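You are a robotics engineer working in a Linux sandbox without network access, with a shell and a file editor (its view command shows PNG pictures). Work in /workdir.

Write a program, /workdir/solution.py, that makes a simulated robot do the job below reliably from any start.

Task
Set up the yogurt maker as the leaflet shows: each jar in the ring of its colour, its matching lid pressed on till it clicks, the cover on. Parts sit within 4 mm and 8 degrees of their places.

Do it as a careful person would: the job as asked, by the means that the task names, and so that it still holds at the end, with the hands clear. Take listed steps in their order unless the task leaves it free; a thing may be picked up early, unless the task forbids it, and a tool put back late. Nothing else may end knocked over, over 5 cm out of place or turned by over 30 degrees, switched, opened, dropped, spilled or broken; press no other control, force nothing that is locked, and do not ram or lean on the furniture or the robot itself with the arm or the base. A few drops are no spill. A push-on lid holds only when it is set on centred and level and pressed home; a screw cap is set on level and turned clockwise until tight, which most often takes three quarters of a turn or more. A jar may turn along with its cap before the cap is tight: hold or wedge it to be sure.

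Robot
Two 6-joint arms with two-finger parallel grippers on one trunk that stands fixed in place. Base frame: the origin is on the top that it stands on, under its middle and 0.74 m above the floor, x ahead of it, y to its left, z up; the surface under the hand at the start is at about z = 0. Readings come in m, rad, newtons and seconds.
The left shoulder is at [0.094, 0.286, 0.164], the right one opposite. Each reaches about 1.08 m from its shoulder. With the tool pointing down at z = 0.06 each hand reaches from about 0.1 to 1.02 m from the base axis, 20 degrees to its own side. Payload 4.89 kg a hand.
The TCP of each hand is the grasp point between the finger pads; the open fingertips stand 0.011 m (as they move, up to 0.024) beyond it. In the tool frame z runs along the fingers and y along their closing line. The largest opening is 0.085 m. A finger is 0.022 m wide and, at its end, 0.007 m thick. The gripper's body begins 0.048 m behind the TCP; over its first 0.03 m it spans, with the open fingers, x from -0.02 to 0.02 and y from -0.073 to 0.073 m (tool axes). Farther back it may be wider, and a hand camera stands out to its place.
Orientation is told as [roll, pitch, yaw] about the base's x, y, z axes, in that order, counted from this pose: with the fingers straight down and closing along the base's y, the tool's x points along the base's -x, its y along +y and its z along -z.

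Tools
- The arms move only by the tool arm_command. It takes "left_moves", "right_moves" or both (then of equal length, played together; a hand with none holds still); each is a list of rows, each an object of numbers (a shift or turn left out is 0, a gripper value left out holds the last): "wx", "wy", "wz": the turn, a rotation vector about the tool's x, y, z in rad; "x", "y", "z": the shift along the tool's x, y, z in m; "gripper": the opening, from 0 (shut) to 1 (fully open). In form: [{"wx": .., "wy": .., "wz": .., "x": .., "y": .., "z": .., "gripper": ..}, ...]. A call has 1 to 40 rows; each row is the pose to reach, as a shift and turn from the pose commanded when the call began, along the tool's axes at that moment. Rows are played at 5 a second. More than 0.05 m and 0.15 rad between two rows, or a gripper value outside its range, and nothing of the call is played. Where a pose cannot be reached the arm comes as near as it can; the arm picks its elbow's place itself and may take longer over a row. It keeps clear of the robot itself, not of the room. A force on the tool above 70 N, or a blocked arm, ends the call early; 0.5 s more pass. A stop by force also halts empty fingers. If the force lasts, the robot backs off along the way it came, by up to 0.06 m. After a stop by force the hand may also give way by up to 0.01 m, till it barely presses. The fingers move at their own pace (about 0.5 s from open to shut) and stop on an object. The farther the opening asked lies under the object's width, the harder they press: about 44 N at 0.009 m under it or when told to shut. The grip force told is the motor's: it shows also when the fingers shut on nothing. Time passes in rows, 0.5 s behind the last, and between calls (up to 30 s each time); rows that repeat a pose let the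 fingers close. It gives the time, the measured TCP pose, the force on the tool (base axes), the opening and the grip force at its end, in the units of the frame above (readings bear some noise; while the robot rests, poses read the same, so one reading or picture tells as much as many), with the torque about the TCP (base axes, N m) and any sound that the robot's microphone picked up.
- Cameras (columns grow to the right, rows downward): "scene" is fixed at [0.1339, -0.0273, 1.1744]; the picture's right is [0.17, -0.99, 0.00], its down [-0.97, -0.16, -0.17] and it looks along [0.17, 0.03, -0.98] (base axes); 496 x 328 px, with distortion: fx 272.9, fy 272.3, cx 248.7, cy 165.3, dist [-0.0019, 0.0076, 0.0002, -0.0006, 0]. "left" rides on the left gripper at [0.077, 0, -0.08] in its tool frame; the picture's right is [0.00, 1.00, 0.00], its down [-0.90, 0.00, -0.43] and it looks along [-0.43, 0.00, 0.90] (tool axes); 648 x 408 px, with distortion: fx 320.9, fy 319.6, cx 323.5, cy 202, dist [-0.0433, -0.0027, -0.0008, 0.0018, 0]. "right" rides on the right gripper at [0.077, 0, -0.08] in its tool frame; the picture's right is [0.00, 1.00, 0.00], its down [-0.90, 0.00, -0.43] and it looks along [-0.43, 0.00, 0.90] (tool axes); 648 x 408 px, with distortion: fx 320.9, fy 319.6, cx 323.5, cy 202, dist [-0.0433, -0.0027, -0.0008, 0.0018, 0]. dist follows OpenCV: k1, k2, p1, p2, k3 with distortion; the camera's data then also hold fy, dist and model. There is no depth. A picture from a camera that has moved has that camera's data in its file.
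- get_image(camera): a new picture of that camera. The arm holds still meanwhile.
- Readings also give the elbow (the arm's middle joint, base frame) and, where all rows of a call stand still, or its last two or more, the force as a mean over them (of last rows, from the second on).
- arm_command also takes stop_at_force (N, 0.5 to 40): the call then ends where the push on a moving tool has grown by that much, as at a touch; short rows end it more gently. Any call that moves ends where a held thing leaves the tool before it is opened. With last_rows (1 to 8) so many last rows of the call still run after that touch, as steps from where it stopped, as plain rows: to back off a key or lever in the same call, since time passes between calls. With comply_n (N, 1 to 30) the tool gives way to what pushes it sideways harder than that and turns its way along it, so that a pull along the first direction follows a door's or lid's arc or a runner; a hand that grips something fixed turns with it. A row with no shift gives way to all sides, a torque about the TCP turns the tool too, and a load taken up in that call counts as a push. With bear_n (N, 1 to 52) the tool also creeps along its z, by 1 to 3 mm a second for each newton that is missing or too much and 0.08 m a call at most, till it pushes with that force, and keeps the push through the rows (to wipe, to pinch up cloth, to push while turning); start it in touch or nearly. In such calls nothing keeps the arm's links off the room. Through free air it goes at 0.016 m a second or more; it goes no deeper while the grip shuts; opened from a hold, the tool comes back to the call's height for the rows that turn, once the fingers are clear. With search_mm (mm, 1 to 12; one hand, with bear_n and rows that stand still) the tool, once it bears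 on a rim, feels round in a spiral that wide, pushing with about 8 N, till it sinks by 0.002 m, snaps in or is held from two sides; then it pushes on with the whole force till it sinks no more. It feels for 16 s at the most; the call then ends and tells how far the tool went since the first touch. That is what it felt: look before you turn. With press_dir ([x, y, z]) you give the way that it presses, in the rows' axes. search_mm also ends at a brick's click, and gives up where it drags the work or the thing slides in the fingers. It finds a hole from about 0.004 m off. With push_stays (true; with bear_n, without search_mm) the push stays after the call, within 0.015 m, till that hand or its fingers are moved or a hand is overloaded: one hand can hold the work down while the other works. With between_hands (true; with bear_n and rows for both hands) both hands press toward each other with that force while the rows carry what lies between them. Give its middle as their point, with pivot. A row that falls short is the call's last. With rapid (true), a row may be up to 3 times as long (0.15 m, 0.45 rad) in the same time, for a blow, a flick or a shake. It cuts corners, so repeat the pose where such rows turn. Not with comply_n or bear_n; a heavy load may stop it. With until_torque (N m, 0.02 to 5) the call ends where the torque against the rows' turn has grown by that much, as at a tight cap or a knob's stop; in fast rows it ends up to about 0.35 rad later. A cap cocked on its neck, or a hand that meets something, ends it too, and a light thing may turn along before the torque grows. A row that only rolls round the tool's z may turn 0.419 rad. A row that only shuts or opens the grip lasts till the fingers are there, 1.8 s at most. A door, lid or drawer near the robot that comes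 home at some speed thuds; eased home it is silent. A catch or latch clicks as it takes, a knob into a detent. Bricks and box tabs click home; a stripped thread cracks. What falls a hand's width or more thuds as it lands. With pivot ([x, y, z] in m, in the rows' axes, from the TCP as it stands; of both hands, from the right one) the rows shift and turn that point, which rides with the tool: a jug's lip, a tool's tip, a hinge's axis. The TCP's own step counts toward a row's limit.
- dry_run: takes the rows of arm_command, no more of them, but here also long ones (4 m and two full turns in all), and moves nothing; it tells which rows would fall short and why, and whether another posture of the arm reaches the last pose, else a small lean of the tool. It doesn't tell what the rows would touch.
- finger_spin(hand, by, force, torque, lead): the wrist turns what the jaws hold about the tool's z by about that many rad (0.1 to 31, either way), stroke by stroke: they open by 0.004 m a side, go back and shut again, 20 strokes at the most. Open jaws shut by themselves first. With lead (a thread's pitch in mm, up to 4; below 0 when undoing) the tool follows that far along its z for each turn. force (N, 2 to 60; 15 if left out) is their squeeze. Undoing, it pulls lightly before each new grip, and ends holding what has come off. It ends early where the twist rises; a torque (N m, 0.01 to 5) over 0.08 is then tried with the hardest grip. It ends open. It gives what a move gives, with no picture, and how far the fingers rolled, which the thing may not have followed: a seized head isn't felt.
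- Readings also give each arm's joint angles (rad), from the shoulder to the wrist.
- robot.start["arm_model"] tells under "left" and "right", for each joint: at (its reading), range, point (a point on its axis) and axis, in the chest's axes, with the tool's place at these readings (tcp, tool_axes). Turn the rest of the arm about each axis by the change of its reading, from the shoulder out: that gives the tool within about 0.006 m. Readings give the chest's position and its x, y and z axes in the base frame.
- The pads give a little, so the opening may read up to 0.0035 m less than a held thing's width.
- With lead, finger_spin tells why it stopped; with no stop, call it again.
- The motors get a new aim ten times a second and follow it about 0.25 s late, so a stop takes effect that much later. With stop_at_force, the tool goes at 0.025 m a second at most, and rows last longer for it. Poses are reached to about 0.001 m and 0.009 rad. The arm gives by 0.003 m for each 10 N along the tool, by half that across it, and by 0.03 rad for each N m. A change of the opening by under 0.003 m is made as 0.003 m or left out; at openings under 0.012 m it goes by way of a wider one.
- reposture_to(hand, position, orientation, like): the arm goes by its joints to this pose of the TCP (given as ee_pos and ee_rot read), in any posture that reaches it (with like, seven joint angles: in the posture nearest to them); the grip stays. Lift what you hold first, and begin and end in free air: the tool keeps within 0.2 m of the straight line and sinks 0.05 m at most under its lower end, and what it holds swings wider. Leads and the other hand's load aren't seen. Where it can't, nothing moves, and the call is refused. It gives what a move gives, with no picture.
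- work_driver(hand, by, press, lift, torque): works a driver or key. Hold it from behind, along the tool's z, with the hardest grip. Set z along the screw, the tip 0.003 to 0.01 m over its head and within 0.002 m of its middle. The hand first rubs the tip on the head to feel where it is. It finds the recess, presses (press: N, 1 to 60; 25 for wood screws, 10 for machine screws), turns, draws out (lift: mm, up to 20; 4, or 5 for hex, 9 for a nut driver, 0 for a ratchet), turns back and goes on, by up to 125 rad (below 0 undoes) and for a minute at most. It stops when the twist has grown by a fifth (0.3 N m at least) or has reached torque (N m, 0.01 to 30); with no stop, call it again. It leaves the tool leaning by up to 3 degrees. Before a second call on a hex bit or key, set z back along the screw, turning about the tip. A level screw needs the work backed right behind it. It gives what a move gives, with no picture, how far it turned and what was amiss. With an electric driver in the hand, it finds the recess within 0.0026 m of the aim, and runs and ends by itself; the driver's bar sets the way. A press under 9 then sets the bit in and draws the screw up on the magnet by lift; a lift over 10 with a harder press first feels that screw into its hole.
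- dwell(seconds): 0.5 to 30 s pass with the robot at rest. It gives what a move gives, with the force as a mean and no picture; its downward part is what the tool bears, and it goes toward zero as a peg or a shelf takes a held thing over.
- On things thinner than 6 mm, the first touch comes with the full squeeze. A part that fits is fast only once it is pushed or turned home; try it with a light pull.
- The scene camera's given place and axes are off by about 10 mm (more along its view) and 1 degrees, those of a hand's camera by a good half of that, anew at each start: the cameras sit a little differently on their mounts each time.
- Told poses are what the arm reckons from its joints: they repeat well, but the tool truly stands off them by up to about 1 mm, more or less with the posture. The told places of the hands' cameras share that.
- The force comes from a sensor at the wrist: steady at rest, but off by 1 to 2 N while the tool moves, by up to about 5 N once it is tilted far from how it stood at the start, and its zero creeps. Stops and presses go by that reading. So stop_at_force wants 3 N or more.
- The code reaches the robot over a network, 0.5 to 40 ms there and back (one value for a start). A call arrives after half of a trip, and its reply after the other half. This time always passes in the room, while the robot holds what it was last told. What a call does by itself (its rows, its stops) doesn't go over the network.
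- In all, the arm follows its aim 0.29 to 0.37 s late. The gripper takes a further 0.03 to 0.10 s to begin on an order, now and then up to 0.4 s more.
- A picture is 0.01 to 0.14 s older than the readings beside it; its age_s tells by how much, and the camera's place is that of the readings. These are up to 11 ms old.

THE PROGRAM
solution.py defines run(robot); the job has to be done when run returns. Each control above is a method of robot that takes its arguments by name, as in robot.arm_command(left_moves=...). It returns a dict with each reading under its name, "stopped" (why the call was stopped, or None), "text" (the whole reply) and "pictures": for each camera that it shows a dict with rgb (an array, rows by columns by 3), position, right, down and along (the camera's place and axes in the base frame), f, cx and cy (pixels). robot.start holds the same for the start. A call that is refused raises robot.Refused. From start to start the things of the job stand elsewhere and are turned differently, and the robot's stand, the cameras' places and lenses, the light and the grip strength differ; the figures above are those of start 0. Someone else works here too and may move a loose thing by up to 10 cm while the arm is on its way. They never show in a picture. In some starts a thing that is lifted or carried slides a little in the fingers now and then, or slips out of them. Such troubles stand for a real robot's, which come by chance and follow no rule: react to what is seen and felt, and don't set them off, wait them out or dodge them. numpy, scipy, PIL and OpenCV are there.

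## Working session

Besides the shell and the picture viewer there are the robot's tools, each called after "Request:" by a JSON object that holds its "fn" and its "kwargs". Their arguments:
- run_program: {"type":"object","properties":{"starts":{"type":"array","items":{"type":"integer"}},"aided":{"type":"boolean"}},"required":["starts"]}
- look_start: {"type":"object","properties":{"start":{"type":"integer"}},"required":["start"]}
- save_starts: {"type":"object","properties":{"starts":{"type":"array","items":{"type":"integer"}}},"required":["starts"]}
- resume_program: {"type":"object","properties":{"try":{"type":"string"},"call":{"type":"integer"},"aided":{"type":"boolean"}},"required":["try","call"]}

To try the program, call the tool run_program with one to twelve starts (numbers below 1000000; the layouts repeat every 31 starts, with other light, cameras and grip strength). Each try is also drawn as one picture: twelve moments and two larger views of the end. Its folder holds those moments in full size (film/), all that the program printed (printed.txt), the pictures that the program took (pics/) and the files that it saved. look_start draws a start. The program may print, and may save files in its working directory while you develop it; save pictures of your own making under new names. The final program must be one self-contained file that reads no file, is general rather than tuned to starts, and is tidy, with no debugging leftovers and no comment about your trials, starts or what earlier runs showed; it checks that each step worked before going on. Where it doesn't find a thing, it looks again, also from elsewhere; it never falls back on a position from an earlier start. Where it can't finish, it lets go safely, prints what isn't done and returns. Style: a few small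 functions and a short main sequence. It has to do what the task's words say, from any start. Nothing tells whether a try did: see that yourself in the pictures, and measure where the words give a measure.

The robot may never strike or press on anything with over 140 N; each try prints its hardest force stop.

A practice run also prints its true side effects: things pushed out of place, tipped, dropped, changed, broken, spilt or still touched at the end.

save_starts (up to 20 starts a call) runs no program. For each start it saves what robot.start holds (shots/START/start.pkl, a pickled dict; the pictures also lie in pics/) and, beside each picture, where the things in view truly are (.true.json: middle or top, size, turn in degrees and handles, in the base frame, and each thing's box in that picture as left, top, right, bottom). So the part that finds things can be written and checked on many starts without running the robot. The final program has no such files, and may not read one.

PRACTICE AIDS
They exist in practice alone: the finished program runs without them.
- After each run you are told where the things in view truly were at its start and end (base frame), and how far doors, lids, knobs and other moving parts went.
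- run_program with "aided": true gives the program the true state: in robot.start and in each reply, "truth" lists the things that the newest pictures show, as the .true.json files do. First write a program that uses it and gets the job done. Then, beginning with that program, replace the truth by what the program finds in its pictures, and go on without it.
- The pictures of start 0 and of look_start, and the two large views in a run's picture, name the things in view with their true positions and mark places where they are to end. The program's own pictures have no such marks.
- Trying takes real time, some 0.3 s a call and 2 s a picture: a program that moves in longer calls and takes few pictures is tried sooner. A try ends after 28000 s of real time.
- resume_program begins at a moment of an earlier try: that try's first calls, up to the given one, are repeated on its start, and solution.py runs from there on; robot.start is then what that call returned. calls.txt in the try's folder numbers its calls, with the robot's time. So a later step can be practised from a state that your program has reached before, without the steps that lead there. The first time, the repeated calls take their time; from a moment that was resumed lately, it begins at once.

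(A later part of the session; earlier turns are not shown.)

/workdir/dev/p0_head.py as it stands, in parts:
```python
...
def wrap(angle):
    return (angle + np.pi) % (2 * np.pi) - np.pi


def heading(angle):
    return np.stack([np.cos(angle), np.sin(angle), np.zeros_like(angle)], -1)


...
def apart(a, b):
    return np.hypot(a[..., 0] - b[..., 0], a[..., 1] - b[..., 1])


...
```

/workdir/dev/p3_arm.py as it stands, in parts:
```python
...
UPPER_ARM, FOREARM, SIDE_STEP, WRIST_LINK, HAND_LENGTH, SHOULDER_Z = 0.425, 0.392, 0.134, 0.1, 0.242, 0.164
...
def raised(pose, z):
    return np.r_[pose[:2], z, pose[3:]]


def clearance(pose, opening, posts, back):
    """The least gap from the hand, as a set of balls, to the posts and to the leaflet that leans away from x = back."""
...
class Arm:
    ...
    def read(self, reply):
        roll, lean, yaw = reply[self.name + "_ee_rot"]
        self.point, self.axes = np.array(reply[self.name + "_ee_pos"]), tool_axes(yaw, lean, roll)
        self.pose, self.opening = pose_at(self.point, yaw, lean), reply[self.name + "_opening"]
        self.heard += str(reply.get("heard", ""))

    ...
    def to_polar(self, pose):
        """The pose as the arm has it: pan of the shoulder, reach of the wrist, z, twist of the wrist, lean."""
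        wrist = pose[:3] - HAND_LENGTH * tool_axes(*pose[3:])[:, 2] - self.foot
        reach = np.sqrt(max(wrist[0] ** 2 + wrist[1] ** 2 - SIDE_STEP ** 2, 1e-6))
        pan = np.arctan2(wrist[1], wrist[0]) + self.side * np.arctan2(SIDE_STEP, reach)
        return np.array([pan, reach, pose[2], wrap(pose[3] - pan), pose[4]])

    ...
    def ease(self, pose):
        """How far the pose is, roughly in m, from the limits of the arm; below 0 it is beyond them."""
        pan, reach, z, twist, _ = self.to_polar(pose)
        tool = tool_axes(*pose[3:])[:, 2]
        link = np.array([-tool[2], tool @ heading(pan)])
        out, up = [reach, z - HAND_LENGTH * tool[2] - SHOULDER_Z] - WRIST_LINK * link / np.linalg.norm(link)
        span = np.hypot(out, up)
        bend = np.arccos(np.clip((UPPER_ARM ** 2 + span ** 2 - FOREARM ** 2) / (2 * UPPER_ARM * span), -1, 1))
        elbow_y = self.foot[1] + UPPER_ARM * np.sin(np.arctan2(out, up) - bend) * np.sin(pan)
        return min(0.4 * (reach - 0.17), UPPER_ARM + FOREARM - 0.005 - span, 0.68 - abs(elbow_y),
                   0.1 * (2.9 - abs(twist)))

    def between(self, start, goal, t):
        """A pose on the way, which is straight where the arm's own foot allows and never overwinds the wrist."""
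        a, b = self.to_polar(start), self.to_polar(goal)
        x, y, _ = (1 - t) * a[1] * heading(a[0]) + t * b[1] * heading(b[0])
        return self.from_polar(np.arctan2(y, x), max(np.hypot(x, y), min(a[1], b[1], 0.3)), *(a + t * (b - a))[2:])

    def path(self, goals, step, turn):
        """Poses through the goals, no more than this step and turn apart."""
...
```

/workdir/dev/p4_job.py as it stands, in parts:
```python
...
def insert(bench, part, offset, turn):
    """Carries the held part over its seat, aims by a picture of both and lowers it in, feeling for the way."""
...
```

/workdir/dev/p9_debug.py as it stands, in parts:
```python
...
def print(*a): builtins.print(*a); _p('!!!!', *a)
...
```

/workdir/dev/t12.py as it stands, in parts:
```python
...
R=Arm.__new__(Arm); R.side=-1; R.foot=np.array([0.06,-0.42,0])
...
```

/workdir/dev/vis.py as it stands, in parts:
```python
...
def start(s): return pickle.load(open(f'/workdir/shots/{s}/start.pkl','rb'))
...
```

```bash
cd /workdir/dev; cat p4_job.py
```

```text
# ---------------------------------------------------------------- the table, and where things are on it

SURVEY = [(0.37, 0.40, 0.44, 0, 0.42), (0.30, 0.10, 0.46, 0, 0.44), (0.28, -0.24, 0.34, 0, 0.44)]  # for the left arm
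SECOND_SURVEY = [(0.17, 0.12, 0.30, -0.8, 0.5), (0.45, -0.05, 0.36, 0, 0.3), (0.33, 0.58, 0.34, 0.6, 0.5)]
CAMERA_POLE = (0, 0, 0, 0.05, 0.13)
YAWS, LEANS = np.arange(16) * np.pi / 8, (0, 0.15, 0.3, 0.45, -0.15, -0.3)


class Bench:
    """The two arms, of which one works at a time, and what they know of the parts."""

    def __init__(self, robot):
        self.arms = [Arm(robot, "right"), Arm(robot, "left")]
        self.base, self.carrier, self.cover = Base(), Carrier(), Cover()
        self.jars, self.lids = [Jar(colour) for colour in COLOURS], [Lid(colour) for colour in COLOURS]
        self.parts = [self.carrier, *self.jars, *self.lids, self.cover]
        self.back = 0.0

    def use(self, arm):
        for other in self.arms:
            if other is not arm:
                other.park()
        arm.wake()
        self.arm = arm
        return arm

    def posts(self, *but):
        things = [part for part in [self.base, *self.parts] if part.foot is not None and part not in but]
        feet = [(*arm.foot[:2], 0, 0.08, 0.22) for arm in self.arms]
        return np.array([post for thing in things for post in thing.posts()] + feet + [CAMERA_POLE])

    def strain(self, arm, pose, opening, posts, back=0.0):
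        """The cost of a pose: it grows as room and reach get scarce, and is infinite where they are lacking."""
        ease = min(arm.ease(pose), arm.ease(raised(pose, max(pose[2], CLEAR_Z + 0.06))))
        room = clearance(pose, opening, posts, max(back, self.back)) if ease > 0 else 0
        if room < 0.001:
            return np.inf
        return 40 * max(0, 0.012 - room) + 20 * max(0, 0.035 - ease) + 0.02 * abs(arm.to_polar(pose)[3])

    def views_from(self, arm, poses):
        self.use(arm)
        return [arm.look() for pose in poses if arm.ease(pose) > 0 and arm.travel(pose)]

    def tour(self, arm, poses):
        return self.views_from(arm, [np.multiply(pose, [1, arm.side, 1, arm.side, 1]) for pose in poses])

    def views_round_base(self, arm, turn=0.0):
        """Pictures of the base from four sides, each a little off its middle."""
        poses, posts = [], self.posts()
        pan = arm.to_polar(pose_at(self.base.foot, 0))[0]
        for k, yaw in enumerate(pan + turn + np.array([-2.3, -0.77, 0.77, 2.3])):
            aside = 0.05 * (-1) ** k * heading(yaw + np.pi / 2) + 0.18 * UP
            choices = [pose_at(self.base.foot - off * heading(yaw) + aside, yaw) for off in (0.11, 0.08, 0.05)]
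            poses += [pose for pose in choices if self.strain(arm, pose, FULL_OPENING, posts) < 0.5][:1]
        return self.views_from(arm, poses)

    def view_over(self, point, height):
        """A picture straight down on the point, the camera at this height."""
        poses = [pose_at(point * [1, 1, 0] + height * UP - tool_axes(yaw, LOOKING_DOWN) @ CAMERA_IN_HAND, yaw, LOOKING_DOWN)
                 for yaw in YAWS]
        posts = self.posts()
        choices = [(self.strain(arm, pose, FULL_OPENING, posts) + 0.3 * (arm is not self.arm), arm, pose)
                   for arm in self.arms for pose in poses]
        for cost, arm, pose in sorted(choices, key=lambda choice: choice[0])[:6]:
            views = self.views_from(arm, [pose]) if cost < np.inf else []
            if views:
                return views
        return []

    def calibrate(self, arm):
        views = self.tour(arm, SURVEY)
        arm.camera.balance(views)
        for turn in (0.0, 0.5, -0.5):
            self.base.find(views)
            if self.base.foot is not None:
                self.back = self.base.foot[0] + BASE_RADIUS + 0.045
                close = self.views_round_base(arm, turn)
                self.base.foot, quality = arm.camera.calibrate(views + close, self.base)
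                if quality > 0.6 and len(close) > 2:
                    return views + close
            views = self.tour(arm, SECOND_SURVEY + SURVEY)
        raise Trouble("the base was not found")

    def survey(self):
        views = [view for arm in self.arms for view in self.calibrate(arm)]
        for arm, turn in zip(self.arms[::-1] * 2, (0.75, 0.75, -0.5, -0.5)):
            if self.base.find_label(views):
                break
            views += self.views_round_base(arm, turn)
        if not self.base.find_label(views):
            raise Trouble("the base's label was not found")
        self.locate(views)
        for arm in self.arms[::-1]:
            if any(part.foot is None for part in self.parts):
                views += self.tour(arm, SECOND_SURVEY)
                self.locate(views)

    def find_base_again(self):
        views = self.calibrate(self.arm)
        if not self.base.find_label(views):
            raise Trouble("the base's label was not found")
        if self.carrier.placed:
            self.carrier.foot, self.carrier.front, _ = self.carrier.spot(views, BASE_FLOOR)
        for part in self.parts:
            if part.placed:
                part.foot = self.seat_of(part)

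    def locate(self, views):
        """Notes where the parts that these views show are now; the others keep their places."""
        if not views:
            return
        for part in [self.carrier, *self.lids, self.cover]:
            if not part.placed:
                foot, front, score = part.spot(views)
                if score > 0.72:
                    part.foot, part.front = foot, front
        jars = [jar for jar in self.jars if not jar.placed]
        feet = standing_jars(views, apart(TABLE, self.base.foot) > BASE_RADIUS + 0.02) if jars else []
        if feet:
            shown = [fruit_shown(views, foot) for foot in feet]
            match = np.array([[fruits[COLOURS.index(jar.colour)] + 0.25 * (jar.foot is not None and apart(jar.foot, foot) < 0.012)
                               for foot, fruits in zip(feet, shown)] for jar in jars])
            for j, f in zip(*linear_sum_assignment(-match)):
                if match[j, f] > max(0.15, 0.6 * shown[f].max()):
                    jars[j].foot, jars[j].lying = feet[f], False

    def search(self, part, near):
        """Looks for a part that is not where it was: from above its last place, from the side, then everywhere."""
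        places = [] if near is None else [near, near + [0.1, 0, 0]]
        looks = [lambda place=place: self.view_over(place, 0.36) for place in places]
        looks += [lambda arm=arm, poses=poses: self.tour(arm, poses)
                  for poses in (SURVEY, SECOND_SURVEY) for arm in sorted(self.arms, key=lambda arm: arm is not self.arm)]
        part.foot = None
        for look in looks:
            views = look()
            self.locate(views)
            if part.foot is None and isinstance(part, Jar) and views:
                foot, front, score = part.spot_lying(views)
                if score > 0.55 and all(apart(foot, post) > post[3] for post in self.posts()):
                    part.foot, part.front, part.lying = foot, front, True
            if part.foot is not None:
                return
        raise Trouble("it was not found")

    def seat_of(self, part):
        """Where the part's foot belongs, by the latest sight of the base and the carrier."""
        if part.colour:
            place = ring_centres(self.carrier.foot, self.carrier.front)[COLOURS.index(part.colour)]
        else:
            place = self.base.foot
        return np.r_[place[:2], part.seat_z]

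    def sight_base(self, view):
        """Measures the base, and the carrier in it, anew from where the hand is now."""
        foot, _, quality = self.base.measure(view, self.base.foot, 0.0)
        if quality < 0.3:
            return False
        self.base.foot = foot
        if self.carrier.placed:
            hub, front, quality = self.carrier.measure(view, foot + BASE_FLOOR * UP, self.carrier.front)
            if quality > 0.12 and apart(hub, foot) < 0.003:
                self.carrier.foot, self.carrier.front = hub, front
        return True


# ---------------------------------------------------------------- handling the parts

def grip_point(part, foot, lean):
    return foot + (part.grip_height + 0.011 * abs(np.sin(lean))) * UP


def seat_poses(bench, part, yaw, lean):
    """The poses in which a part that is taken with this yaw and lean can be set into its seat."""
    if isinstance(part, Carrier):
        yaws = [yaw + bench.base.front - part.front]
    elif part.colour:
        x, y, _ = bench.seat_of(part) - bench.base.foot
        yaws = np.arctan2(y, x) + np.array([0, 0.3, -0.3, np.pi, np.pi + 0.3, np.pi - 0.3])
    else:
        yaws = YAWS
    return [pose_at(grip_point(part, bench.seat_of(part), lean), yaw, lean) for yaw in yaws]


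def seat_posts(bench, part):
    return bench.posts(part, *[jar for jar in bench.jars if jar.colour == part.colour])


def plan_grasp(bench, part):
    """The arm, pose and opening with which the part is taken and seated most easily."""
    posts, in_seat = bench.posts(part), seat_posts(bench, part)
    choices = []
    for arm, lean, yaw, margin in product(bench.arms, LEANS, YAWS, (0.016, 0.008)):
        pose = pose_at(grip_point(part, part.foot, lean), yaw, lean)
        cost = bench.strain(arm, pose, part.width + margin, posts, part.foot[0] + part.radius)
        cost += 2 * abs(lean) + 0.2 * (lean < 0) + 0.3 * (arm is not bench.arm) + 0.3 * (margin < 0.01)
        choices.append((cost + part.grudge(arm, pose), arm, pose, part.width + margin))
    best = (np.inf,)
    for cost, arm, pose, opening in sorted(choices, key=lambda choice: choice[0]):
        if cost >= best[0]:
            break
        cost += min(bench.strain(arm, seat, part.width + 0.012, in_seat) for seat in seat_poses(bench, part, *pose[3:]))
        best = min(best, (cost, arm, pose, opening), key=lambda choice: choice[0])
    if best[0] == np.inf:
        raise Trouble("no hand can get at it")
    return best[1:]


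def go_above(bench, part, arm, pose, opening, z):
    """Brings the open hand over a grasp, and makes sure that the arm can go down to it."""
    if not (bench.use(arm).travel(raised(pose, z), opening) and arm.can_reach(pose)):
        part.failed_grasps.append((arm, pose))
        raise Trouble("the arm cannot reach it that way")


def take(arm, part, pose, width):
    """Lowers the hand round the part, grips it and lifts it clear of everything."""
    arm.move(raised(pose, arm.point[2]))
    if not arm.move(pose, step=0.005, stop_at_force=8):
        part.failed_grasps.append((arm, pose))
        raise Trouble("the hand was stopped on its way down")
    arm.settle(pose)
    arm.grip(0)
    if not arm.holds(width):
        raise Trouble("the fingers missed it")
    arm.load = pose, width
    carry(arm, raised(pose, CLEAR_Z + pose[2] - part.foot[2] + 0.01 * part.lying))


def carry(arm, *goals):
    arrived = arm.move(*goals, step=0.03)
    if not arrived:
        arm.grip(0)
    if not arm.holds(arm.load[1]):
        raise Trouble("it slipped out of the fingers")
    if not arrived:
        raise Trouble("the arm could not carry it there")


def let_go(arm):
    """Opens the fingers just enough, rises over the parts and opens them fully."""
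    arm.load = None
    arm.grip(arm.opening + 0.012)
    arm.move(raised(arm.pose, max(arm.point[2] + 0.04, CLEAR_Z + 0.05)))
    arm.grip(FULL_OPENING)


def pick_up(bench, part):
    """Takes the part after a close look; returns its foot in the tool's axes and its front against the hand's yaw."""
    for _ in range(3):
        arm, pose, opening = plan_grasp(bench, part)
        planned = part.foot
        go_above(bench, part, arm, pose, opening, part.foot[2] + part.height + 0.05)
        view = arm.look()
        if part.foot[2] < 0.005:
            bench.locate([view])
        part.foot, part.front, quality = part.measure(view, part.foot, part.front)
        if quality < 0.45:
            raise Trouble("it is not where it was")
        pose[:2] = part.foot[:2]
        if apart(part.foot, planned) < 0.01 and bench.strain(arm, pose, opening, bench.posts(part), pose[0] + part.radius) < np.inf:
            take(arm, part, pose, part.width)
            return (part.foot - pose[:3]) @ tool_axes(*pose[3:]), part.front - pose[3]
    raise Trouble("it does not stay in one place")


def measure_held(arm, part, view, offset, turn):
    """The held part's offset and turn as the view shows them, for it may have slid in the fingers."""
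    guesses = [arm.point + arm.axes @ (offset + [x, 0, z]) for x, z in ((0, 0), (0, 0.006), (0.006, 0), (-0.006, 0))]
    foot, front, quality = max((part.measure(view, guess, arm.pose[3] + turn, 0.005) for guess in guesses),
                               key=lambda found: found[2])
    seen = (foot - arm.point) @ arm.axes
    if quality < 0.45 or abs(seen[1]) > 0.004 or not -0.004 < seen[2] - offset[2] < 0.025:
        return offset, turn
    return seen, front - arm.pose[3]


def insert(bench, part, offset, turn):
    """Carries the held part over its seat, aims by a picture of both and lowers it in, feeling for the way."""
    arm, posts = bench.arm, seat_posts(bench, part)
    choices = seat_poses(bench, part, part.front - turn, arm.pose[4])
    pose = min(choices, key=lambda pose: bench.strain(arm, pose, part.width + 0.012, posts))
    high = CLEAR_Z + pose[2] - part.seat_z
    arm.heard = ""
    for _ in range(3):
        carry(arm, raised(arm.pose, high), raised(pose, high) + np.r_[0.025 * heading(pose[3]), 0, 0] * bool(part.colour))
        view = arm.look()
        if not bench.sight_base(view):
            raise BaseMoved("the base is not where it was")
        if not part.sag:
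            offset, turn = measure_held(arm, part, view, offset, turn)
        yaw = bench.base.front - turn if isinstance(part, Carrier) else pose[3]
        pose = pose_at(bench.seat_of(part) - tool_axes(yaw, pose[4]) @ offset, yaw, pose[4])
        above = raised(pose, pose[2] + part.lead + part.sag + 0.01)
        carry(arm, raised(pose, high), above)
        arm.settle(above)
        arm.feel_down(pose[2] - 0.006)
        if arm.holds(part.width) and arm.point[2] > pose[2] + 0.004:
            arm.press(10, search_mm=4)
        if not arm.holds(part.width):
            raise Trouble("it slipped out of the fingers")
        if arm.point[2] < pose[2] + part.sag + 0.0045:
            part.foot, part.front = bench.seat_of(part), yaw + turn
            return
    raise Trouble("it does not go in")


def snap_on(bench, lid):
    """Presses the lid, which sits on its jar, till it clicks: first in the grip, then with the fingertips."""
    arm = bench.arm
    if "snap" not in arm.heard:
        arm.press(28, rows=8)
    let_go(arm)
    for force in (38, 52):
        if "snap" not in arm.heard:
            above = pose_at(lid.foot + (lid.height + tip_length(0) + 0.008) * UP, arm.pose[3])
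            arm.grip(0)
            arm.move(raised(above, arm.point[2]), above)
            arm.feel_down(above[2] - 0.015)
            arm.press(force, rows=12)
            arm.move(raised(arm.pose, CLEAR_Z + 0.05))
            arm.grip(FULL_OPENING)


def check_seated(bench, part):
    view = bench.arm.look()
    bench.sight_base(view)
    seat = bench.seat_of(part)
    foot, front, quality = part.measure(view, seat, bench.base.front, 1e-6 if part.colour else 0.005)
    if quality < 0.3:
        raise Trouble("it is not seen in its seat")
    part.foot, part.front = foot, front
    if apart(foot, seat) > 0.005 or abs(foot[2] - seat[2]) > 0.003:
        raise Trouble("it does not sit right")
    if isinstance(part, Lid) and "snap" not in bench.arm.heard:
        raise Trouble("it has not clicked")
    part.placed = True


def true_carrier(bench):
    """Turns the carrier on its peg till the red ring faces the label."""
    carrier = bench.carrier
    for _ in range(4):
        error = wrap(bench.base.front - carrier.front)
        if abs(error) < 0.035:
            return
        arm, pose, opening = plan_grasp(bench, carrier)
        go_above(bench, carrier, arm, pose, opening, CLEAR_Z + 0.035)
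        if arm.move(pose, step=0.005, stop_at_force=8):
            arm.grip(0)
            arm.move(pose + [0, 0, 0, error, 0])
            carrier.front += error
        let_go(arm)
        bench.sight_base(arm.look())
    raise Trouble("the carrier does not face the label")


def free_places(bench, part):
    """Spots on the table with room round them, the nearest first."""
    spots, posts = TABLE[130:280:15, 120:630:15].reshape(-1, 3), bench.posts(part)
    room = (apart(spots, posts[:, None]) - posts[:, 3:4]).min(0)
    order = np.argsort(apart(spots, part.foot) - 3 * np.minimum(room, 0.1))
    return [spots[i] for i in order if room[i] > 0.05 and spots[i][0] < bench.back - 0.05][:25]


def tipping_poses(foot, front):
    """Grasps on a lying jar from its mouth's side, each with the lean that brings the jar upright."""
    point = foot + 0.011 * heading(front) + 0.029 * UP
    return [(pose_at(point, front, lean), lean - np.pi / 2) for lean in (0.96, 0.83)] + [(pose_at(point, front + np.pi, -0.61), 0.96)]


def stand_up(bench, jar):
    """Sets a lying jar upright; where there is no room for that, first lays it down where there is."""
    for view in bench.view_over(jar.foot, 0.25):
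        foot, front, score = jar.spot_lying([view])
        if score < 0.5 or apart(foot, jar.foot) > 0.05:
            raise Trouble("it has rolled away")
        jar.foot, jar.front, _ = jar.measure(view, foot, front)
    posts, places = bench.posts(jar), free_places(bench, jar)

    def cheapest(choices):
        return min(choices, key=lambda choice: choice[0], default=(np.inf,) * 5)

    def strain(arm, pose, width=jar.width):
        return bench.strain(arm, pose, width + 0.016, posts) + jar.grudge(arm, pose)

    cost, arm, grasp, lean, width = cheapest((strain(arm, pose), arm, pose, lean, jar.width) for arm in bench.arms
                                             for pose, lean in tipping_poses(jar.foot, jar.front))
    if cost < 0.8:
        release = [pose_at(place + 0.044 * UP, yaw, lean) for place in places for yaw in YAWS]
        cost, release = cheapest((strain(arm, pose) + apart(pose, grasp), pose) for pose in release)[:2]
    if cost >= 0.8 + 0.5:
        grasps = [(pose_at(jar.foot + 0.029 * UP, jar.front + k * np.pi / 2, lean), (jar.width, jar.height)[k % 2])
                  for k in range(4) for lean in (0, 0.3, -0.3)]
        cost, arm, grasp, width = cheapest((strain(arm, pose, width) + abs(pose[4]) + width, arm, pose, width)
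                                           for arm in bench.arms for pose, width in grasps)[:4]
        if cost < np.inf:
            cost, release = cheapest(
                (strain(arm, pose, width) + min(strain(arm, tip) for tip, _ in tipping_poses(place, front)), pose)
                for place in places for front in YAWS[::2]
                for pose in [pose_at(place + 0.029 * UP, grasp[3] + front - jar.front, grasp[4])])[:2]
    if cost == np.inf:
        raise Trouble("no hand can get at it")
    go_above(bench, jar, arm, grasp, width + 0.016, 0.11)
    take(arm, jar, grasp, width)
    carry(arm, raised(release, arm.point[2] + 0.01), raised(release, release[2] + 0.025))
    arm.feel_down(release[2] - 0.012, force=4)
    let_go(arm)
    bench.search(jar, release[:3])


def put_back(arm):
    """Sets what the hand still holds down where it was taken, and lifts the open hand over the parts."""
    if arm.load is not None and arm.holds(arm.load[1]):
        home = arm.load[0]
        high = max(arm.point[2], CLEAR_Z + home[2])
        arm.move(raised(arm.pose, high), raised(home, high), raised(home, home[2] + 0.025))
        arm.feel_down(home[2] - 0.004)
    if arm.opening < FULL_OPENING - 0.003:
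        let_go(arm)


# ---------------------------------------------------------------- the job

def install(bench, part, lost):
    if lost or part.foot is None:
        bench.search(part, part.foot)
    for _ in range(3):
        if part.lying:
            stand_up(bench, part)
    if part.lying:
        raise Trouble("it does not stay upright")
    insert(bench, part, *pick_up(bench, part))
    if isinstance(part, Lid):
        snap_on(bench, part)
    else:
        let_go(bench.arm)
    check_seated(bench, part)


def install_all(bench, parts):
    """Installs the parts, those on the working arm's side first; one that makes trouble goes to the back of the line."""
    line = sorted(parts, key=lambda part: 0 if part.foot is None else -bench.arm.side * part.foot[1])
    failures = dict.fromkeys(parts, 0)
    while line:
        part = line.pop(0)
        in_base = part.foot is not None and part.foot[2] > 0.005
        try:
            install(bench, part, lost=failures[part] > 0 and not in_base)
        except Trouble as trouble:
            print(f"{part.name}: {trouble}")
            failures[part] += 1
            put_back(bench.arm)
            if failures[part] == 7:
                raise
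            if isinstance(trouble, BaseMoved):
                bench.find_base_again()
            line.insert(0 if failures[part] < 3 else len(line), part)


def run(robot):
    bench = Bench(robot)
    try:
        bench.survey()
        for parts in ([bench.carrier], bench.jars):
            install_all(bench, parts)
            true_carrier(bench)
        install_all(bench, bench.lids)
        install_all(bench, [bench.cover])
        print("The yogurt maker is set up.")
    except (Trouble, robot.Refused) as trouble:
        left = [part.name for part in bench.parts if not part.placed]
        print(f"Stopped: {trouble}. Not in place: {', '.join(left) or 'nothing'}.")
        put_back(bench.arm)
    bench.arm.park()
```

```bash
cd /workdir/dev; cat p9_debug.py t.py; ls; ls ../runs
```

```text
# ======== development only
import pickle, builtins, time as _t, traceback
np.set_printoptions(suppress=True, linewidth=220)
_f = open('log.txt', 'w'); _V = []; _T = {}
def _p(*a): builtins.print(*a, file=_f, flush=True)
def print(*a): builtins.print(*a); _p('!!!!', *a)
_read = Arm.read
def _r(self, reply):
    _read(self, reply)
    ex = {k: (v[:70] if isinstance(v, str) else v) for k, v in reply.items() if k not in self.robot.start and 'joints allow' not in k and k not in ('truth', 'stops so far') and 'mean force' not in k}
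    if reply.get('stopped'): ex['stopped'] = reply['stopped'][:60]
    _p(f"{reply['time']:.1f} {self.name[0]} {'<'.join(x.name for x in traceback.extract_stack()[-3:-7:-1] if x.name not in ('w','move','play'))}", np.round(self.pose, 4), 'F', reply[self.name + '_force'], 'op', self.opening, ex or '')
Arm.read = _r
_look = Arm.look
def _l(self):
    v = _look(self)
    tag = '<'.join(x.name for x in traceback.extract_stack()[-2:-7:-1] if x.name not in ('w', '<listcomp>', '<lambda>'))
    _V.append(dict(tag=tag, arm=self.name, pic=v.picture, point=self.point, axes=self.axes, opening=self.opening, cam=self.camera.__dict__, truth=[]))
    _p('  PIC', len(_V) - 1, tag)
    return v
Arm.look = _l
def _fmt(r):
    if isinstance(r, (tuple, list)): return '(' + ' '.join(_fmt(x) for x in r) + ')'
    if isinstance(r, (np.ndarray, float, np.floating)): return str(np.round(r, 4))
    return getattr(r, 'name', None) or (str(r) if isinstance(r, (bool, int, str, np.bool_, type(None))) else '.')
def _wrap(owner, name, quiet=False):
    f = getattr(owner, name) if not isinstance(owner, dict) else owner[name]
    def w(*a, **k):
        r = f(*a, **k)
        if not (quiet and any(x.name == 'measure_held' for x in traceback.extract_stack()[-4:])):
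            _p('  ', name, _fmt([x for x in a if not isinstance(x, (View, Bench, list))]), '->', _fmt(r))
        return r
    owner.__setitem__(name, w) if isinstance(owner, dict) else setattr(owner, name, w)
for n in ('plan_grasp', 'measure_held'): _wrap(globals(), n)
_wrap(Part, 'measure', True); _wrap(Camera, 'calibrate'); _wrap(Base, 'find_label'); _wrap(Jar, 'spot_lying'); _wrap(Arm, 'can_reach')
_loc = Bench.locate
def _lo(self, views):
    _loc(self, views); _p('   located', ' '.join(f"{p.name}={None if p.foot is None else np.round(p.foot[:2] * 1000).astype(int)}" for p in self.parts if not p.placed), 'label', round(np.degrees(self.base.front), 1))
Bench.locate = _lo
_run = run
def run(robot):
    try: _run(robot)
    finally: pickle.dump(dict(log=_V), open('log.pkl', 'wb'))
import pickle,glob,time,sys
src=''.join(open('/workdir/dev/'+f).read() for f in ('p0_head.py','p1_view.py','p2_things.py'))
exec(src)
np.set_printoptions(suppress=True,linewidth=200,precision=2)
def save(f,im): cv2.imwrite('/workdir/dev/'+f,np.ascontiguousarray(np.clip(im,0,255).astype(np.uint8)[...,::-1]))
def grid(ims,n):
    ims=list(ims)
    while len(ims)%n: ims.append(np.zeros_like(ims[0]))
    return np.vstack([np.hstack(ims[i:i+n]) for i in range(0,len(ims),n)])
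def load(f):
    D=pickle.load(open(f,'rb')); L=D['log'] if isinstance(D,dict) else D
    cams=dict(left=Camera(),right=Camera()); V=[]
    for l in L:
        v=View(cams[l['arm']],l['pic'],l['point'],l['axes'],l['opening']); v.l=l; v.tag=l['tag']; v.arm=l['arm']; v.name=l.get('name'); v.T={t['name']:t for t in l['truth']}; V.append(v)
    for a,c in cams.items():
        px=[]
        for v in V:
            if v.arm==a and v.tag=='survey':
                col,seen=v.read(v.rgb,v.project(TABLE[110:320:2,100:650:2])); px.append(col[seen])
        c.gain=TABLE_COLOUR/np.median(np.vstack(px),0)
    return V,cams
LOGS=sorted(glob.glob('/workdir/runs/00[78]*/log.pkl'))
def tfoot(t):
    c=np.array(t['centre']); c[2]=t['foot_top_z'][0]
    return c-0.006*heading(np.radians(t['yaw']-90)) if t['name']=='jar carrier' else c
def draw(v,parts,k=2):
    im=cv2.resize(np.clip(v.rgb,0,255).astype(np.uint8),None,fx=k,fy=k,interpolation=cv2.INTER_CUBIC)
    for P in parts:
        for u in (v.project(P[0])+0.5)*k-0.5: cv2.circle(im,tuple(int(round(x)) for x in u),1,(0,0,255),-1)
    return im
def calibrate_all(V,cams,verbose=False):
    B={}
    for a,c in cams.items():
        S=[v for v in V if v.arm==a and v.tag=='survey']; C=[v for v in V if v.arm==a and v.tag=='calib']
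        votes=sum(cv2.dilate(np.max([rim_votes(v,'white',BASE_HEIGHT+dz,BASE_RADIUS) for dz in (-0.016,0,0.016)],0),np.ones((7,7))) for v in S)
        p,s=peak(cv2.GaussianBlur(votes,(0,0),2))
        def model(v,x):
            c.mount=x[2:]
            return [outline(v,np.r_[x[:2],0],[(BASE_RADIUS,BASE_HEIGHT)],'white',120)]
        x,q=fit(S+C,model,np.r_[p[:2],np.zeros(6)],np.r_[0.02,0.02,[0.005]*3,[0.012]*3],(20,14,10,5,2.5,2.5))
        c.mount=x[2:]; B[a]=x[:2]
        for v in S+C: v.cues={}
        if verbose:
            b=tfoot(S[1].T['yogurt maker base']); s2=(votes*(apart(TABLE,p)>0.05)).max()
            print(a,round(float(s),2),round(float(s2),2),round(1000*float(apart(p,b))),(x[:2]-b[:2])*1000,x[2:5]*1000,np.degrees(x[5:]),round(q,2))
    return B
import os
def loadc(f):
    V,cams=load(f); g=f.replace('log.pkl','mount.pkl')
    if not os.path.exists(g):
        calibrate_all(V,cams,True); pickle.dump({a:c.mount for a,c in cams.items()},open(g,'wb'))
    for a,m in pickle.load(open(g,'rb')).items(): cams[a].mount=m
    return V,cams
JN=dict(red='strawberry',purple='blueberry',yellow='lemon',green='kiwi',orange='peach')
def tname(p): return dict(Base='yogurt maker base',Carrier='jar carrier',Cover='dome cover',Lid=p.colour+' jar lid',Jar=JN.get(p.colour,'')+' yogurt jar')[type(p).__name__]
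def loadrun(name):
    L=pickle.load(open(f'/workdir/runs/{name}/log.pkl','rb'))['log']; V=[]
    for l in L:
        c=Camera(); c.__dict__.update(l['cam']); v=View(c,l['pic'],l['point'],l['axes'],l['opening']); v.l=l; v.tag=l['tag']; V.append(v)
    return V
def crop(v,parts,p,k=3,n=480,marks=True):
    im=draw(v,parts if marks else [],k); u=v.project(np.array(p,float)); x0=int(np.clip(u[0]*k-n/2,0,648*k-n)); y0=int(np.clip(u[1]*k-n/2,0,408*k-n)); return im[y0:y0+n,x0:x0+n]
a.png
b.png
build.sh
c.png
exp1.py
exp2.py
exp3.py
exp4_tail.py
geo.py
lib.py
m0.npy
m1.py
m2.py
mont.py
motion.py
p0_head.py
p1_view.py
p2_things.py
p3_arm.py
p4_job.py
p9_debug.py
scene0.png
scene1.png
scene2.png
scene3.png
st1.py
st2.py
t.py
t1.py
t10.py
t11.py
t12.py
t13.py
t14.py
t15.py
t2.py
t3.py
t4.py
t5.py
t6.py
t7.py
t8.py
t9.py
vis.py
002_start1
004_start0
005_start0
006_start0
007_start1
007_start2
007_start22
007_start8
008_start0
008_start11
008_start20
008_start29
008_start3
008_start6
009_start0
009_start11
010_start0
010_start35
010_start36
010_start38
010_start40
010_start41
011_start32
011_start33
011_start34
011_start37
011_start39
011_start43
011_start44
011_start45
011_start46
011_start47
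011_start48
011_start49
012_start44
013_start44
014_start34
015_start34
015_start37
015_start44
```

```bash
cd /workdir/dev; cat t12.py t13.py; cat exp4_tail.py; cat t14.py t15.py | head -80
```

```text
from t import *
import re
exec(open('p3_arm.py').read())
R=Arm.__new__(Arm); R.side=-1; R.foot=np.array([0.06,-0.42,0])
D=[x for f in sorted(glob.glob('/workdir/runs/015*/reach.pkl')) for x in pickle.load(open(f,'rb'))]
def joints(pose):
    pan,reach,z,twist,_=R.to_polar(pose); tool=tool_axes(*pose[3:])[:,2]
    link=np.array([-tool[2],tool@heading(pan)])
    out,up=[reach,z-HAND_LENGTH*tool[2]-SHOULDER_Z]-WRIST_LINK*link/np.linalg.norm(link)
    span=np.hypot(out,up); bend=np.arccos(np.clip((UPPER_ARM**2+span**2-FOREARM**2)/(2*UPPER_ARM*span),-1,1))
    a=np.arctan2(out,up)-bend
    side=heading(pan+np.pi/2)
    elbow=R.foot+UPPER_ARM*np.sin(a)*heading(pan)+(SHOULDER_Z+UPPER_ARM*np.cos(a))*UP
    return pan,reach,out,up,span,a,elbow,side,twist
rows=[]
from collections import Counter
C=Counter()
for g,n,t in D:
    why=None; first=0
    if t:
        m=re.match(r'row ([\d, ]+) \(row \d+: (.*?);',t); rr=[int(x) for x in m.group(1).split(',')]; why=m.group(2); first=rr[0]-n; last=rr[-1]==n
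        C[(why,last,first>=-4)]+=1
    rows.append((g,why,first,t))
if __name__=='__main__':
    for k,v in C.items(): print(k,v)
    print(len(D))
from t12 import *
def seg(p,a,b):
    t=np.clip(np.sum((p-a)*(b-a),-1)/np.sum((b-a)**2),0,1); return np.linalg.norm(p-a-t[...,None]*(b-a),axis=-1)
F=[];Y=[];G=[]
for g,why,first,t in rows:
    if why and ('joint' in why or first<-4): 
        continue
    pan,reach,out,up,span,a,elbow,side,tw=joints(g)
    A=tool_axes(*g[3:]); e=elbow+0.134*side
    w1=R.foot+out*heading(pan)+(up+SHOULDER_Z)*UP
    sh=R.foot+SHOULDER_Z*UP
    wr=g[:3]+A@[0,0,-0.242]
    xy=np.array([1,1,0.])
    f=dict(elb_pole=np.hypot(*e[:2]),span=span,link_pole=seg(np.zeros(3),(w1+0.134*side)*xy,wr*xy),w2=np.hypot(*(w1+0.134*side)[:2]),fore=seg(np.zeros(3),elbow*xy,w1*xy),
      other=clearance(g,0.085,np.array([(0.06,0.42,0,0.08,0.22),(0.06,-0.42,0,0.08,0.22)]),9),reach=reach)
    for r,top in ((0.1,0.01),(0.1,0.03),(0.12,0.01),(0.12,0.02),(0.12,0.03),(0.13,0.02),(0.14,0.02),(0.15,0.02),(0.14,0.03)):
        f[f'plate{r},{top}']=clearance(g,0.085,np.array([(0.06,0.42,0,r,top),(0.06,-0.42,0,r,top)]),9)
    for top in (0.05,0.13,0.5):
      for x in (0,-0.03):
        f[f'pole{top},{x}']=clearance(g,0.085,np.array([(x,0,0,0.03,top)]),9)
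    F.append(list(f.values())); Y.append(why is not None); G.append((g,why,t))
names=list(f); F=np.array(F); Y=np.array(Y); left=np.ones(len(Y),bool)
print(Y.sum(),len(Y))
for it in range(12):
    best=None
    for k in range(F.shape[1]):
        o=np.argsort(F[left,k]); y=Y[left][o]; gain=np.cumsum(np.where(y,1,-1.0)); i=gain.argmax()
        if best is None or gain[i]>best[0]: best=(gain[i],k,F[left,k][o][i],y[:i+1].sum(),(~y[:i+1]).sum())
    if best[0]<2: break
    print(names[best[1]],round(best[2],4),'bad',best[3],'good',best[4]); left&=F[:,best[1]]>best[2]
print((Y&left).sum(),names)
for i in np.where(Y&left)[0][:40]: print(G[i][0],G[i][2].split('meet')[1][:42],F[i][:7]*1000//1)


def run(robot):
    import pickle, time
    R, L = Arm(robot, "right"), Arm(robot, "left")
    L.park()
    rng = np.random.default_rng(int(robot.start['left_ee_pos'][0] * 1e4))
    posts = np.array([(*arm.foot[:2], 0, 0.08, 0.22) for arm in (R, L)] + [(0, 0, 0, 0.05, 0.13)])
    out = []; t0 = time.time()
    for home, ys in ((pose_at([0.3, 0.1, 0.25], 0.9), (-0.05, 0.68)), (pose_at([0.4, -0.35, 0.25], 0.0), (-0.72, -0.05))):
        R.travel(home); n = 0
        while n < 350:
            goal = pose_at([rng.uniform(0.0, 0.36), rng.uniform(*ys), rng.choice([0.022, 0.045])], rng.uniform(-np.pi, np.pi), rng.choice([0, 0, 0, 0.15, 0.3, 0.45, -0.15, -0.3, -0.45, 0.6]))
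            if min(R.ease(goal), R.ease(raised(goal, 0.185))) < -0.015 or abs(R.to_polar(goal)[3]) > 2.9 or clearance(goal, 0.068, posts, 9) < -0.01:
                continue
            if R.ease(goal) > 0.06 and goal[0] > 0.25: continue
            ps = R.path([raised(goal, 0.2)], 0.1, 0.3) + [raised(goal, z) for z in (0.16, 0.12, 0.08, goal[2])]
            r = robot.dry_run(**R.rows(ps)); n += 1
            out.append((goal, len(ps), r.get('right hand would fall short')))
    pickle.dump(out, open('reach.pkl', 'wb'))
    print(time.time() - t0)
from t import *
import re
def hovers(run):
    V=loadrun(run); L=open(f'/workdir/runs/{run}/log.txt').read().split('\n'); out=[]
    for i,l in enumerate(L):
        m=re.match(r'  PIC (\d+) pick_up',l)
        if m:
            for k in L[i+1:i+4]:
                n=re.match(r'   measure \((\w+) lid .*-> \(\[(.*?)\] \S+ (\S+)\)',k)
                if n: out.append((V[int(m.group(1))],n.group(1),np.array([float(x) for x in n.group(2).split()]),float(n.group(3)),int(m.group(1))))
    return out
def polar(v,foot,rs):
    a=np.arange(72)*np.pi/36
    P=foot+0.014*UP+rs[:,None,None]*heading(a)
    return v.read(cv2.GaussianBlur(v.rgb.sum(2),(0,0),0.7),v.project(P))
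if __name__=='__main__':
    ims=[]
    for run in ('011_start39','011_start32','011_start45'):
        for v,c,foot,q,i in hovers(run):
            b,seen=polar(v,foot,np.arange(0.008,0.03,0.00025))
            ims.append(np.pad(np.repeat(cv2.resize(np.clip(128+300*np.log(b/np.median(b[:60])),0,255),None,fx=2,fy=2)[...,None],3,2),((2,2),(2,2),(0,0))))
    save('a.png',grid(ims,10))
from t import *
import re
for f in sorted(glob.glob('/workdir/runs/0[01][019]_*/log.pkl')):
    run=f.split('/')[3]; L=open(f'/workdir/runs/{run}/log.txt').read().split('\n'); V=None; col=None
    for i,l in enumerate(L):
        m=re.match(r'!!!! (\w+) (\w+): ',l)
        if m: col=m.group(1) if m.group(2)=='jar' and 'reach' not in l else None
        m=re.match(r'  PIC (\d+) views_from<view_over<search',l)
        if m and col and run!='009_start0':
            V=V or loadrun(run); v=V[int(m.group(1))]; j=Jar(col)
            n=re.search(col+r' jar=\[(.*?)\]',L[i+1]); qs=None
            if n: p=np.r_[[float(x)/1000 for x in n.group(1).split()],0]; qs=round(j.measure(v,p,0)[2],2)
            foot,front,s=j.spot_lying([v]); j.lying=True; ql=j.measure(v,foot,front)[2]
            print(run,m.group(1),col,'standing',n and n.group(1),qs,'lying',foot*1000,round(float(s),2),round(ql,2))
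```

View /workdir/start0/pics/000_scene.png

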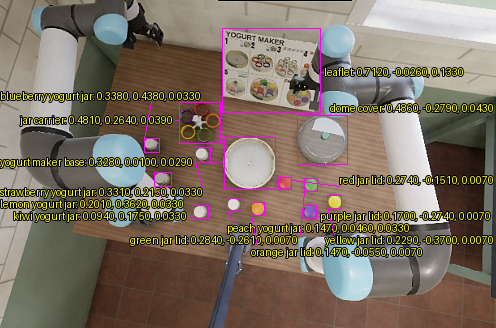

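```bash
cd /workdir/dev; python3 t13.py 2>&1 | head -70
```

```text
381 1916
span 0.1504 bad 232 good 0
plate0.1,0.01 0.0244 bad 62 good 9
w2 0.0477 bad 24 good 8
elb_pole 0.067 bad 10 good 0
pole0.05,0 0.0127 bad 5 good 0
reach 0.1825 bad 4 good 0
pole0.5,-0.03 -0.0219 bad 3 good 0
41 ['elb_pole', 'span', 'link_pole', 'w2', 'fore', 'other', 'reach', 'plate0.1,0.01', 'plate0.1,0.03', 'plate0.12,0.01', 'plate0.12,0.02', 'plate0.12,0.03', 'plate0.13,0.02', 'plate0.14,0.02', 'plate0.15,0.02', 'plate0.14,0.03', 'pole0.05,0', 'pole0.05,-0.03', 'pole0.13,0', 'pole0.13,-0.03', 'pole0.5,0', 'pole0.5,-0.03']
[ 0.06  0.18  0.02  0.74 -0.15]  the robot's body; short by 0.03 m and 0.0 [204. 468.  58.  58. 135. 111. 560.]
[ 0.08  0.24  0.04 -2.63  0.6 ]  the robot's body; short by 0.04 m and 0.1 [181. 493.  91.  91.  81.  48. 585.]
[0.24 0.45 0.02 1.87 0.  ]  the robot's body; short by 0.019 m and 0. [ 68. 787. 412. 412. 201.  24. 881.]
[0.18 0.32 0.04 1.34 0.15]  the robot's body; short by 0.032 m and 0. [ 87. 687. 303. 303. 193.   2. 773.]
[ 0.28 -0.4   0.02 -1.52  0.6 ]  the robot's body; short by 0.016 m and 0. [271. 172. 526. 526. 314.  67. 218.]
[ 0.19 -0.53  0.04 -0.93  0.3 ]  the robot's body; short by 0.025 m and 0. [226. 172. 534. 534. 205.   8. 197.]
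[ 0.14 -0.64  0.04  0.12 -0.45]  the robot's body; short by 0.019 m and 0. [464. 163. 588. 588. 331.  71. 189.]
[ 0.    0.16  0.02 -2.45  0.  ]  the robot's body; short by 0.029 m and 0. [215. 481.  65.  65. 114.  92. 570.]
[ 0.05 -0.02  0.04 -0.63  0.6 ]  the robot's body; short by 0.007 m and 0. [327. 224. 191. 202. 331. 196. 306.]
[ 0.06  0.19  0.02  0.27 -0.45]  the robot's body; short by 0.026 m and 0. [200. 479.  79.  79.  81.  89. 574.]
[ 0.06  0.2   0.02  0.83 -0.3 ]  the robot's body; short by 0.034 m and 0. [195. 463.  53.  53. 121.  97. 555.]
[ 0.11  0.2   0.02 -2.67  0.6 ]  the robot's body; short by 0.043 m and 0. [172. 457.  55.  55. 103.  79. 551.]
[ 0.04  0.26  0.04  1.12 -0.45]  the robot's body; short by 0.006 m and 0. [180. 489.  80.  80. 107.  56. 577.]
[ 0.    0.12  0.02 -0.91 -0.15]  the robot's body; short by 0.038 m and 0. [233. 473.  59.  59.  99. 140. 559.]
[ 0.05  0.2   0.04  0.37 -0.3 ]  the robot's body; short by 0.024 m and 0. [211. 495.  80.  80.  97.  81. 584.]
[ 0.    0.18  0.02 -3.03  0.15]  the robot's body; short by 0.015 m and 0. [210. 497.  86.  86.  87. 100. 588.]
[ 0.1  -0.55  0.02 -1.18  0.45]  the robot's body; short by 0.021 m and 0. [373. 159. 584. 584. 281.  -5. 205.]
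[ 0.22 -0.48  0.04 -0.7   0.3 ]  the robot's body; short by 0.029 m and 0. [183. 176. 501. 501. 239.  15. 202.]
[ 0.22 -0.58  0.04 -2.47  0.45]  the robot's body; short by 0.024 m and 0. [353. 170. 579. 579. 247.  69. 197.]
[ 0.14 -0.25  0.04  0.12  0.45]  the robot's body; short by 0.009 m and 0. [361. 194. 299. 299. 421.  59. 223.]
[ 0.16 -0.33  0.04  1.21  0.45]  the robot's body; short by 0.039 m and 0. [403. 159. 285. 285. 418.  -4. 191.]
[ 0.09 -0.26  0.04  0.41  0.45]  the robot's body; short by 0.03 m and 0.0 [428. 177. 275. 275. 409.  32. 195.]
[ 0.15 -0.31  0.04  1.13  0.45]  the robot's body; short by 0.008 m and 0. [416. 170. 275. 276. 409.  -6. 200.]
[ 0.05 -0.27  0.02 -1.36 -0.45]  the robot's body; short by 0.02 m and 0.0 [511. 162. 174. 255. 332.  51. 211.]
[ 0.04  0.11  0.02 -0.96 -0.3 ]  the robot's body; short by 0.041 m and 0. [218. 493.  74.  74. 108. 122. 577.]
[ 0.24  0.45  0.02 -1.64  0.  ]  the robot's body; short by 0.012 m and 0. [ 69. 783. 409. 409. 202.  27. 877.]
[ 0.34  0.47  0.02  0.2  -0.45]  the robot's body; short by 0.031 m and 0. [ 72. 778. 409. 409. 203.  45. 873.]
[ 0.14  0.16  0.04 -3.08  0.6 ]  the robot's body; short by 0.039 m and 0. [199. 464.  54.  54. 115. 111. 558.]
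[ 0.07  0.25  0.04 -2.6  -0.45]  the robot's body; short by 0.009 m and 0. [111. 642. 253. 253. 187.   4. 722.]
[ 0.01  0.2   0.02  0.91 -0.3 ]  the robot's body; short by 0.03 m and 0.0 [205. 465.  63.  63.  90. 113. 558.]
[ 0.08  0.11  0.04 -0.53 -0.45]  the robot's body; short by 0.008 m and 0. [225. 492.  72.  72. 105. 126. 575.]
[ 0.1   0.04  0.04 -0.97  0.45]  the robot's body; short by 0.006 m and 0. [291. 274. 157. 164. 295. 242. 360.]
[0.15 0.32 0.04 2.07 0.  ]  the other arm; short by 0.011 m and 0.0 r [104. 646. 254. 254. 180.   5. 734.]
[ 0.    0.07  0.02 -0.97 -0.45]  the robot's body; short by 0.043 m and 0. [232. 494.  88.  88.  72. 149. 574.]
[ 0.    0.22  0.02  1.05 -0.45]  the robot's body; short by 0.056 m and 0. [197. 452.  65.  65.  77. 109. 542.]
[ 0.02  0.2   0.02  0.87 -0.3 ]  the robot's body; short by 0.024 m and 0. [203. 468.  63.  63.  94. 107. 560.]
[0.13 0.31 0.04 2.21 0.  ]  the other arm; short by 0.014 m and 0.0 r [110. 636. 240. 240. 173.   3. 724.]
[ 0.32  0.44  0.04 -0.16 -0.3 ]  the robot's body; short by 0.004 m and 0. [ 72. 784. 411. 411. 205.  43. 876.]
[ 0.27 -0.53  0.04 -2.51  0.15]  the robot's body; short by 0.004 m and 0. [193. 150. 504. 504. 198.  87. 183.]
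[ 0.03 -0.21  0.02 -3.02 -0.45]  the robot's body; short by 0.038 m and 5. [455. 153. 236. 258. 384.  61. 194.]
```

```bash
cd /workdir/dev; mkdir -p old1; cp p?_*.py old1/
python3 - <<'EOF'
import re
def sub(f, a, b, n=1):
    s=open(f).read(); assert s.count(a)>=1, (f,a); open(f,'w').write(s.replace(a,b) if n==0 else s.replace(a,b,n))
# ---- arms
sub('p3_arm.py','''        elbow_y = self.foot[1] + UPPER_ARM * np.sin(np.arctan2(out, up) - bend) * np.sin(pan)
        return min(0.4 * (reach - 0.17), UPPER_ARM + FOREARM - 0.005 - span, 0.68 - abs(elbow_y),
                   0.1 * (2.9 - abs(twist)))
''','''        elbow = self.foot + UPPER_ARM * np.sin(np.arctan2(out, up) - bend) * heading(pan)
        wrist, aside = self.foot + out * heading(pan), SIDE_STEP * heading(pan - self.side * np.pi / 2)
        from_pole = np.linalg.norm([elbow + aside, wrist + aside, wrist], axis=1) - [0.07, 0.06, 0.08]
        return min(0.4 * (reach - 0.17), span - 0.16, UPPER_ARM + FOREARM - 0.005 - span, up + 0.02,
                   0.68 - abs(elbow[1]), 0.1 * (2.9 - abs(twist)), *from_pole)
''')
sub('p3_arm.py','''        a, b = self.to_polar(start), self.to_polar(goal)
''','''        if apart(start, goal) < 0.05 and abs(wrap(goal[3] - start[3])) < 0.2:
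            return start + t * wrap(goal - start)
        a, b = self.to_polar(start), self.to_polar(goal)
''')
EOF
python3 - <<'EOF'
import os; os.chdir('/workdir/dev')
import sys; sys.path.insert(0,'.')
from t12 import *
def cl(g): return clearance(g,0.085,np.array([(0.06,0.42,0,0.08,0.22),(0.06,-0.42,0,0.08,0.22),(0.06,0.42,0,0.115,0.02),(0.06,-0.42,0,0.115,0.02),(0,0,0,0.05,0.13)]),9)
tab=Counter()
for g,why,first,t in rows:
    if why and ('joint' in why or first<-4): continue
    e=min(R.ease(g),R.ease(raised(g,0.185))); c=cl(g)
    k='no' if e<=0 or c<0.001 else 'tight' if e<0.02 or c<0.008 else 'ok'
    tab[k,why is not None]+=1
print(sorted(tab.items()))
L=Arm.__new__(Arm); L.side=1; L.foot=np.array([0.06,0.42,0])
for p in [(0.37, 0.40, 0.44, 0, 0.42), (0.30, 0.10, 0.46, 0, 0.44), (0.28, -0.24, 0.34, 0, 0.44),(0.17, 0.12, 0.30, -0.8, 0.5), (0.45, -0.05, 0.36, 0, 0.3), (0.33, 0.58, 0.34, 0.6, 0.5)]:
    print(p, L.ease(np.array(p,float)))
EOF
```

```text
[(('no', False), 134), (('no', True), 342), (('ok', False), 1093), (('ok', True), 10), (('tight', False), 308), (('tight', True), 29)]
(0.37, 0.4, 0.44, 0, 0.42) 0.08664112359176529
(0.3, 0.1, 0.46, 0, 0.44) 0.1118426282982513
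(0.28, -0.24, 0.34, 0, 0.44) 0.05686951558197484
(0.17, 0.12, 0.3, -0.8, 0.5) 0.09464073439402511
(0.45, -0.05, 0.36, 0, 0.3) 0.10151877419763244
(0.33, 0.58, 0.34, 0.6, 0.5) 0.09530416322935377
```

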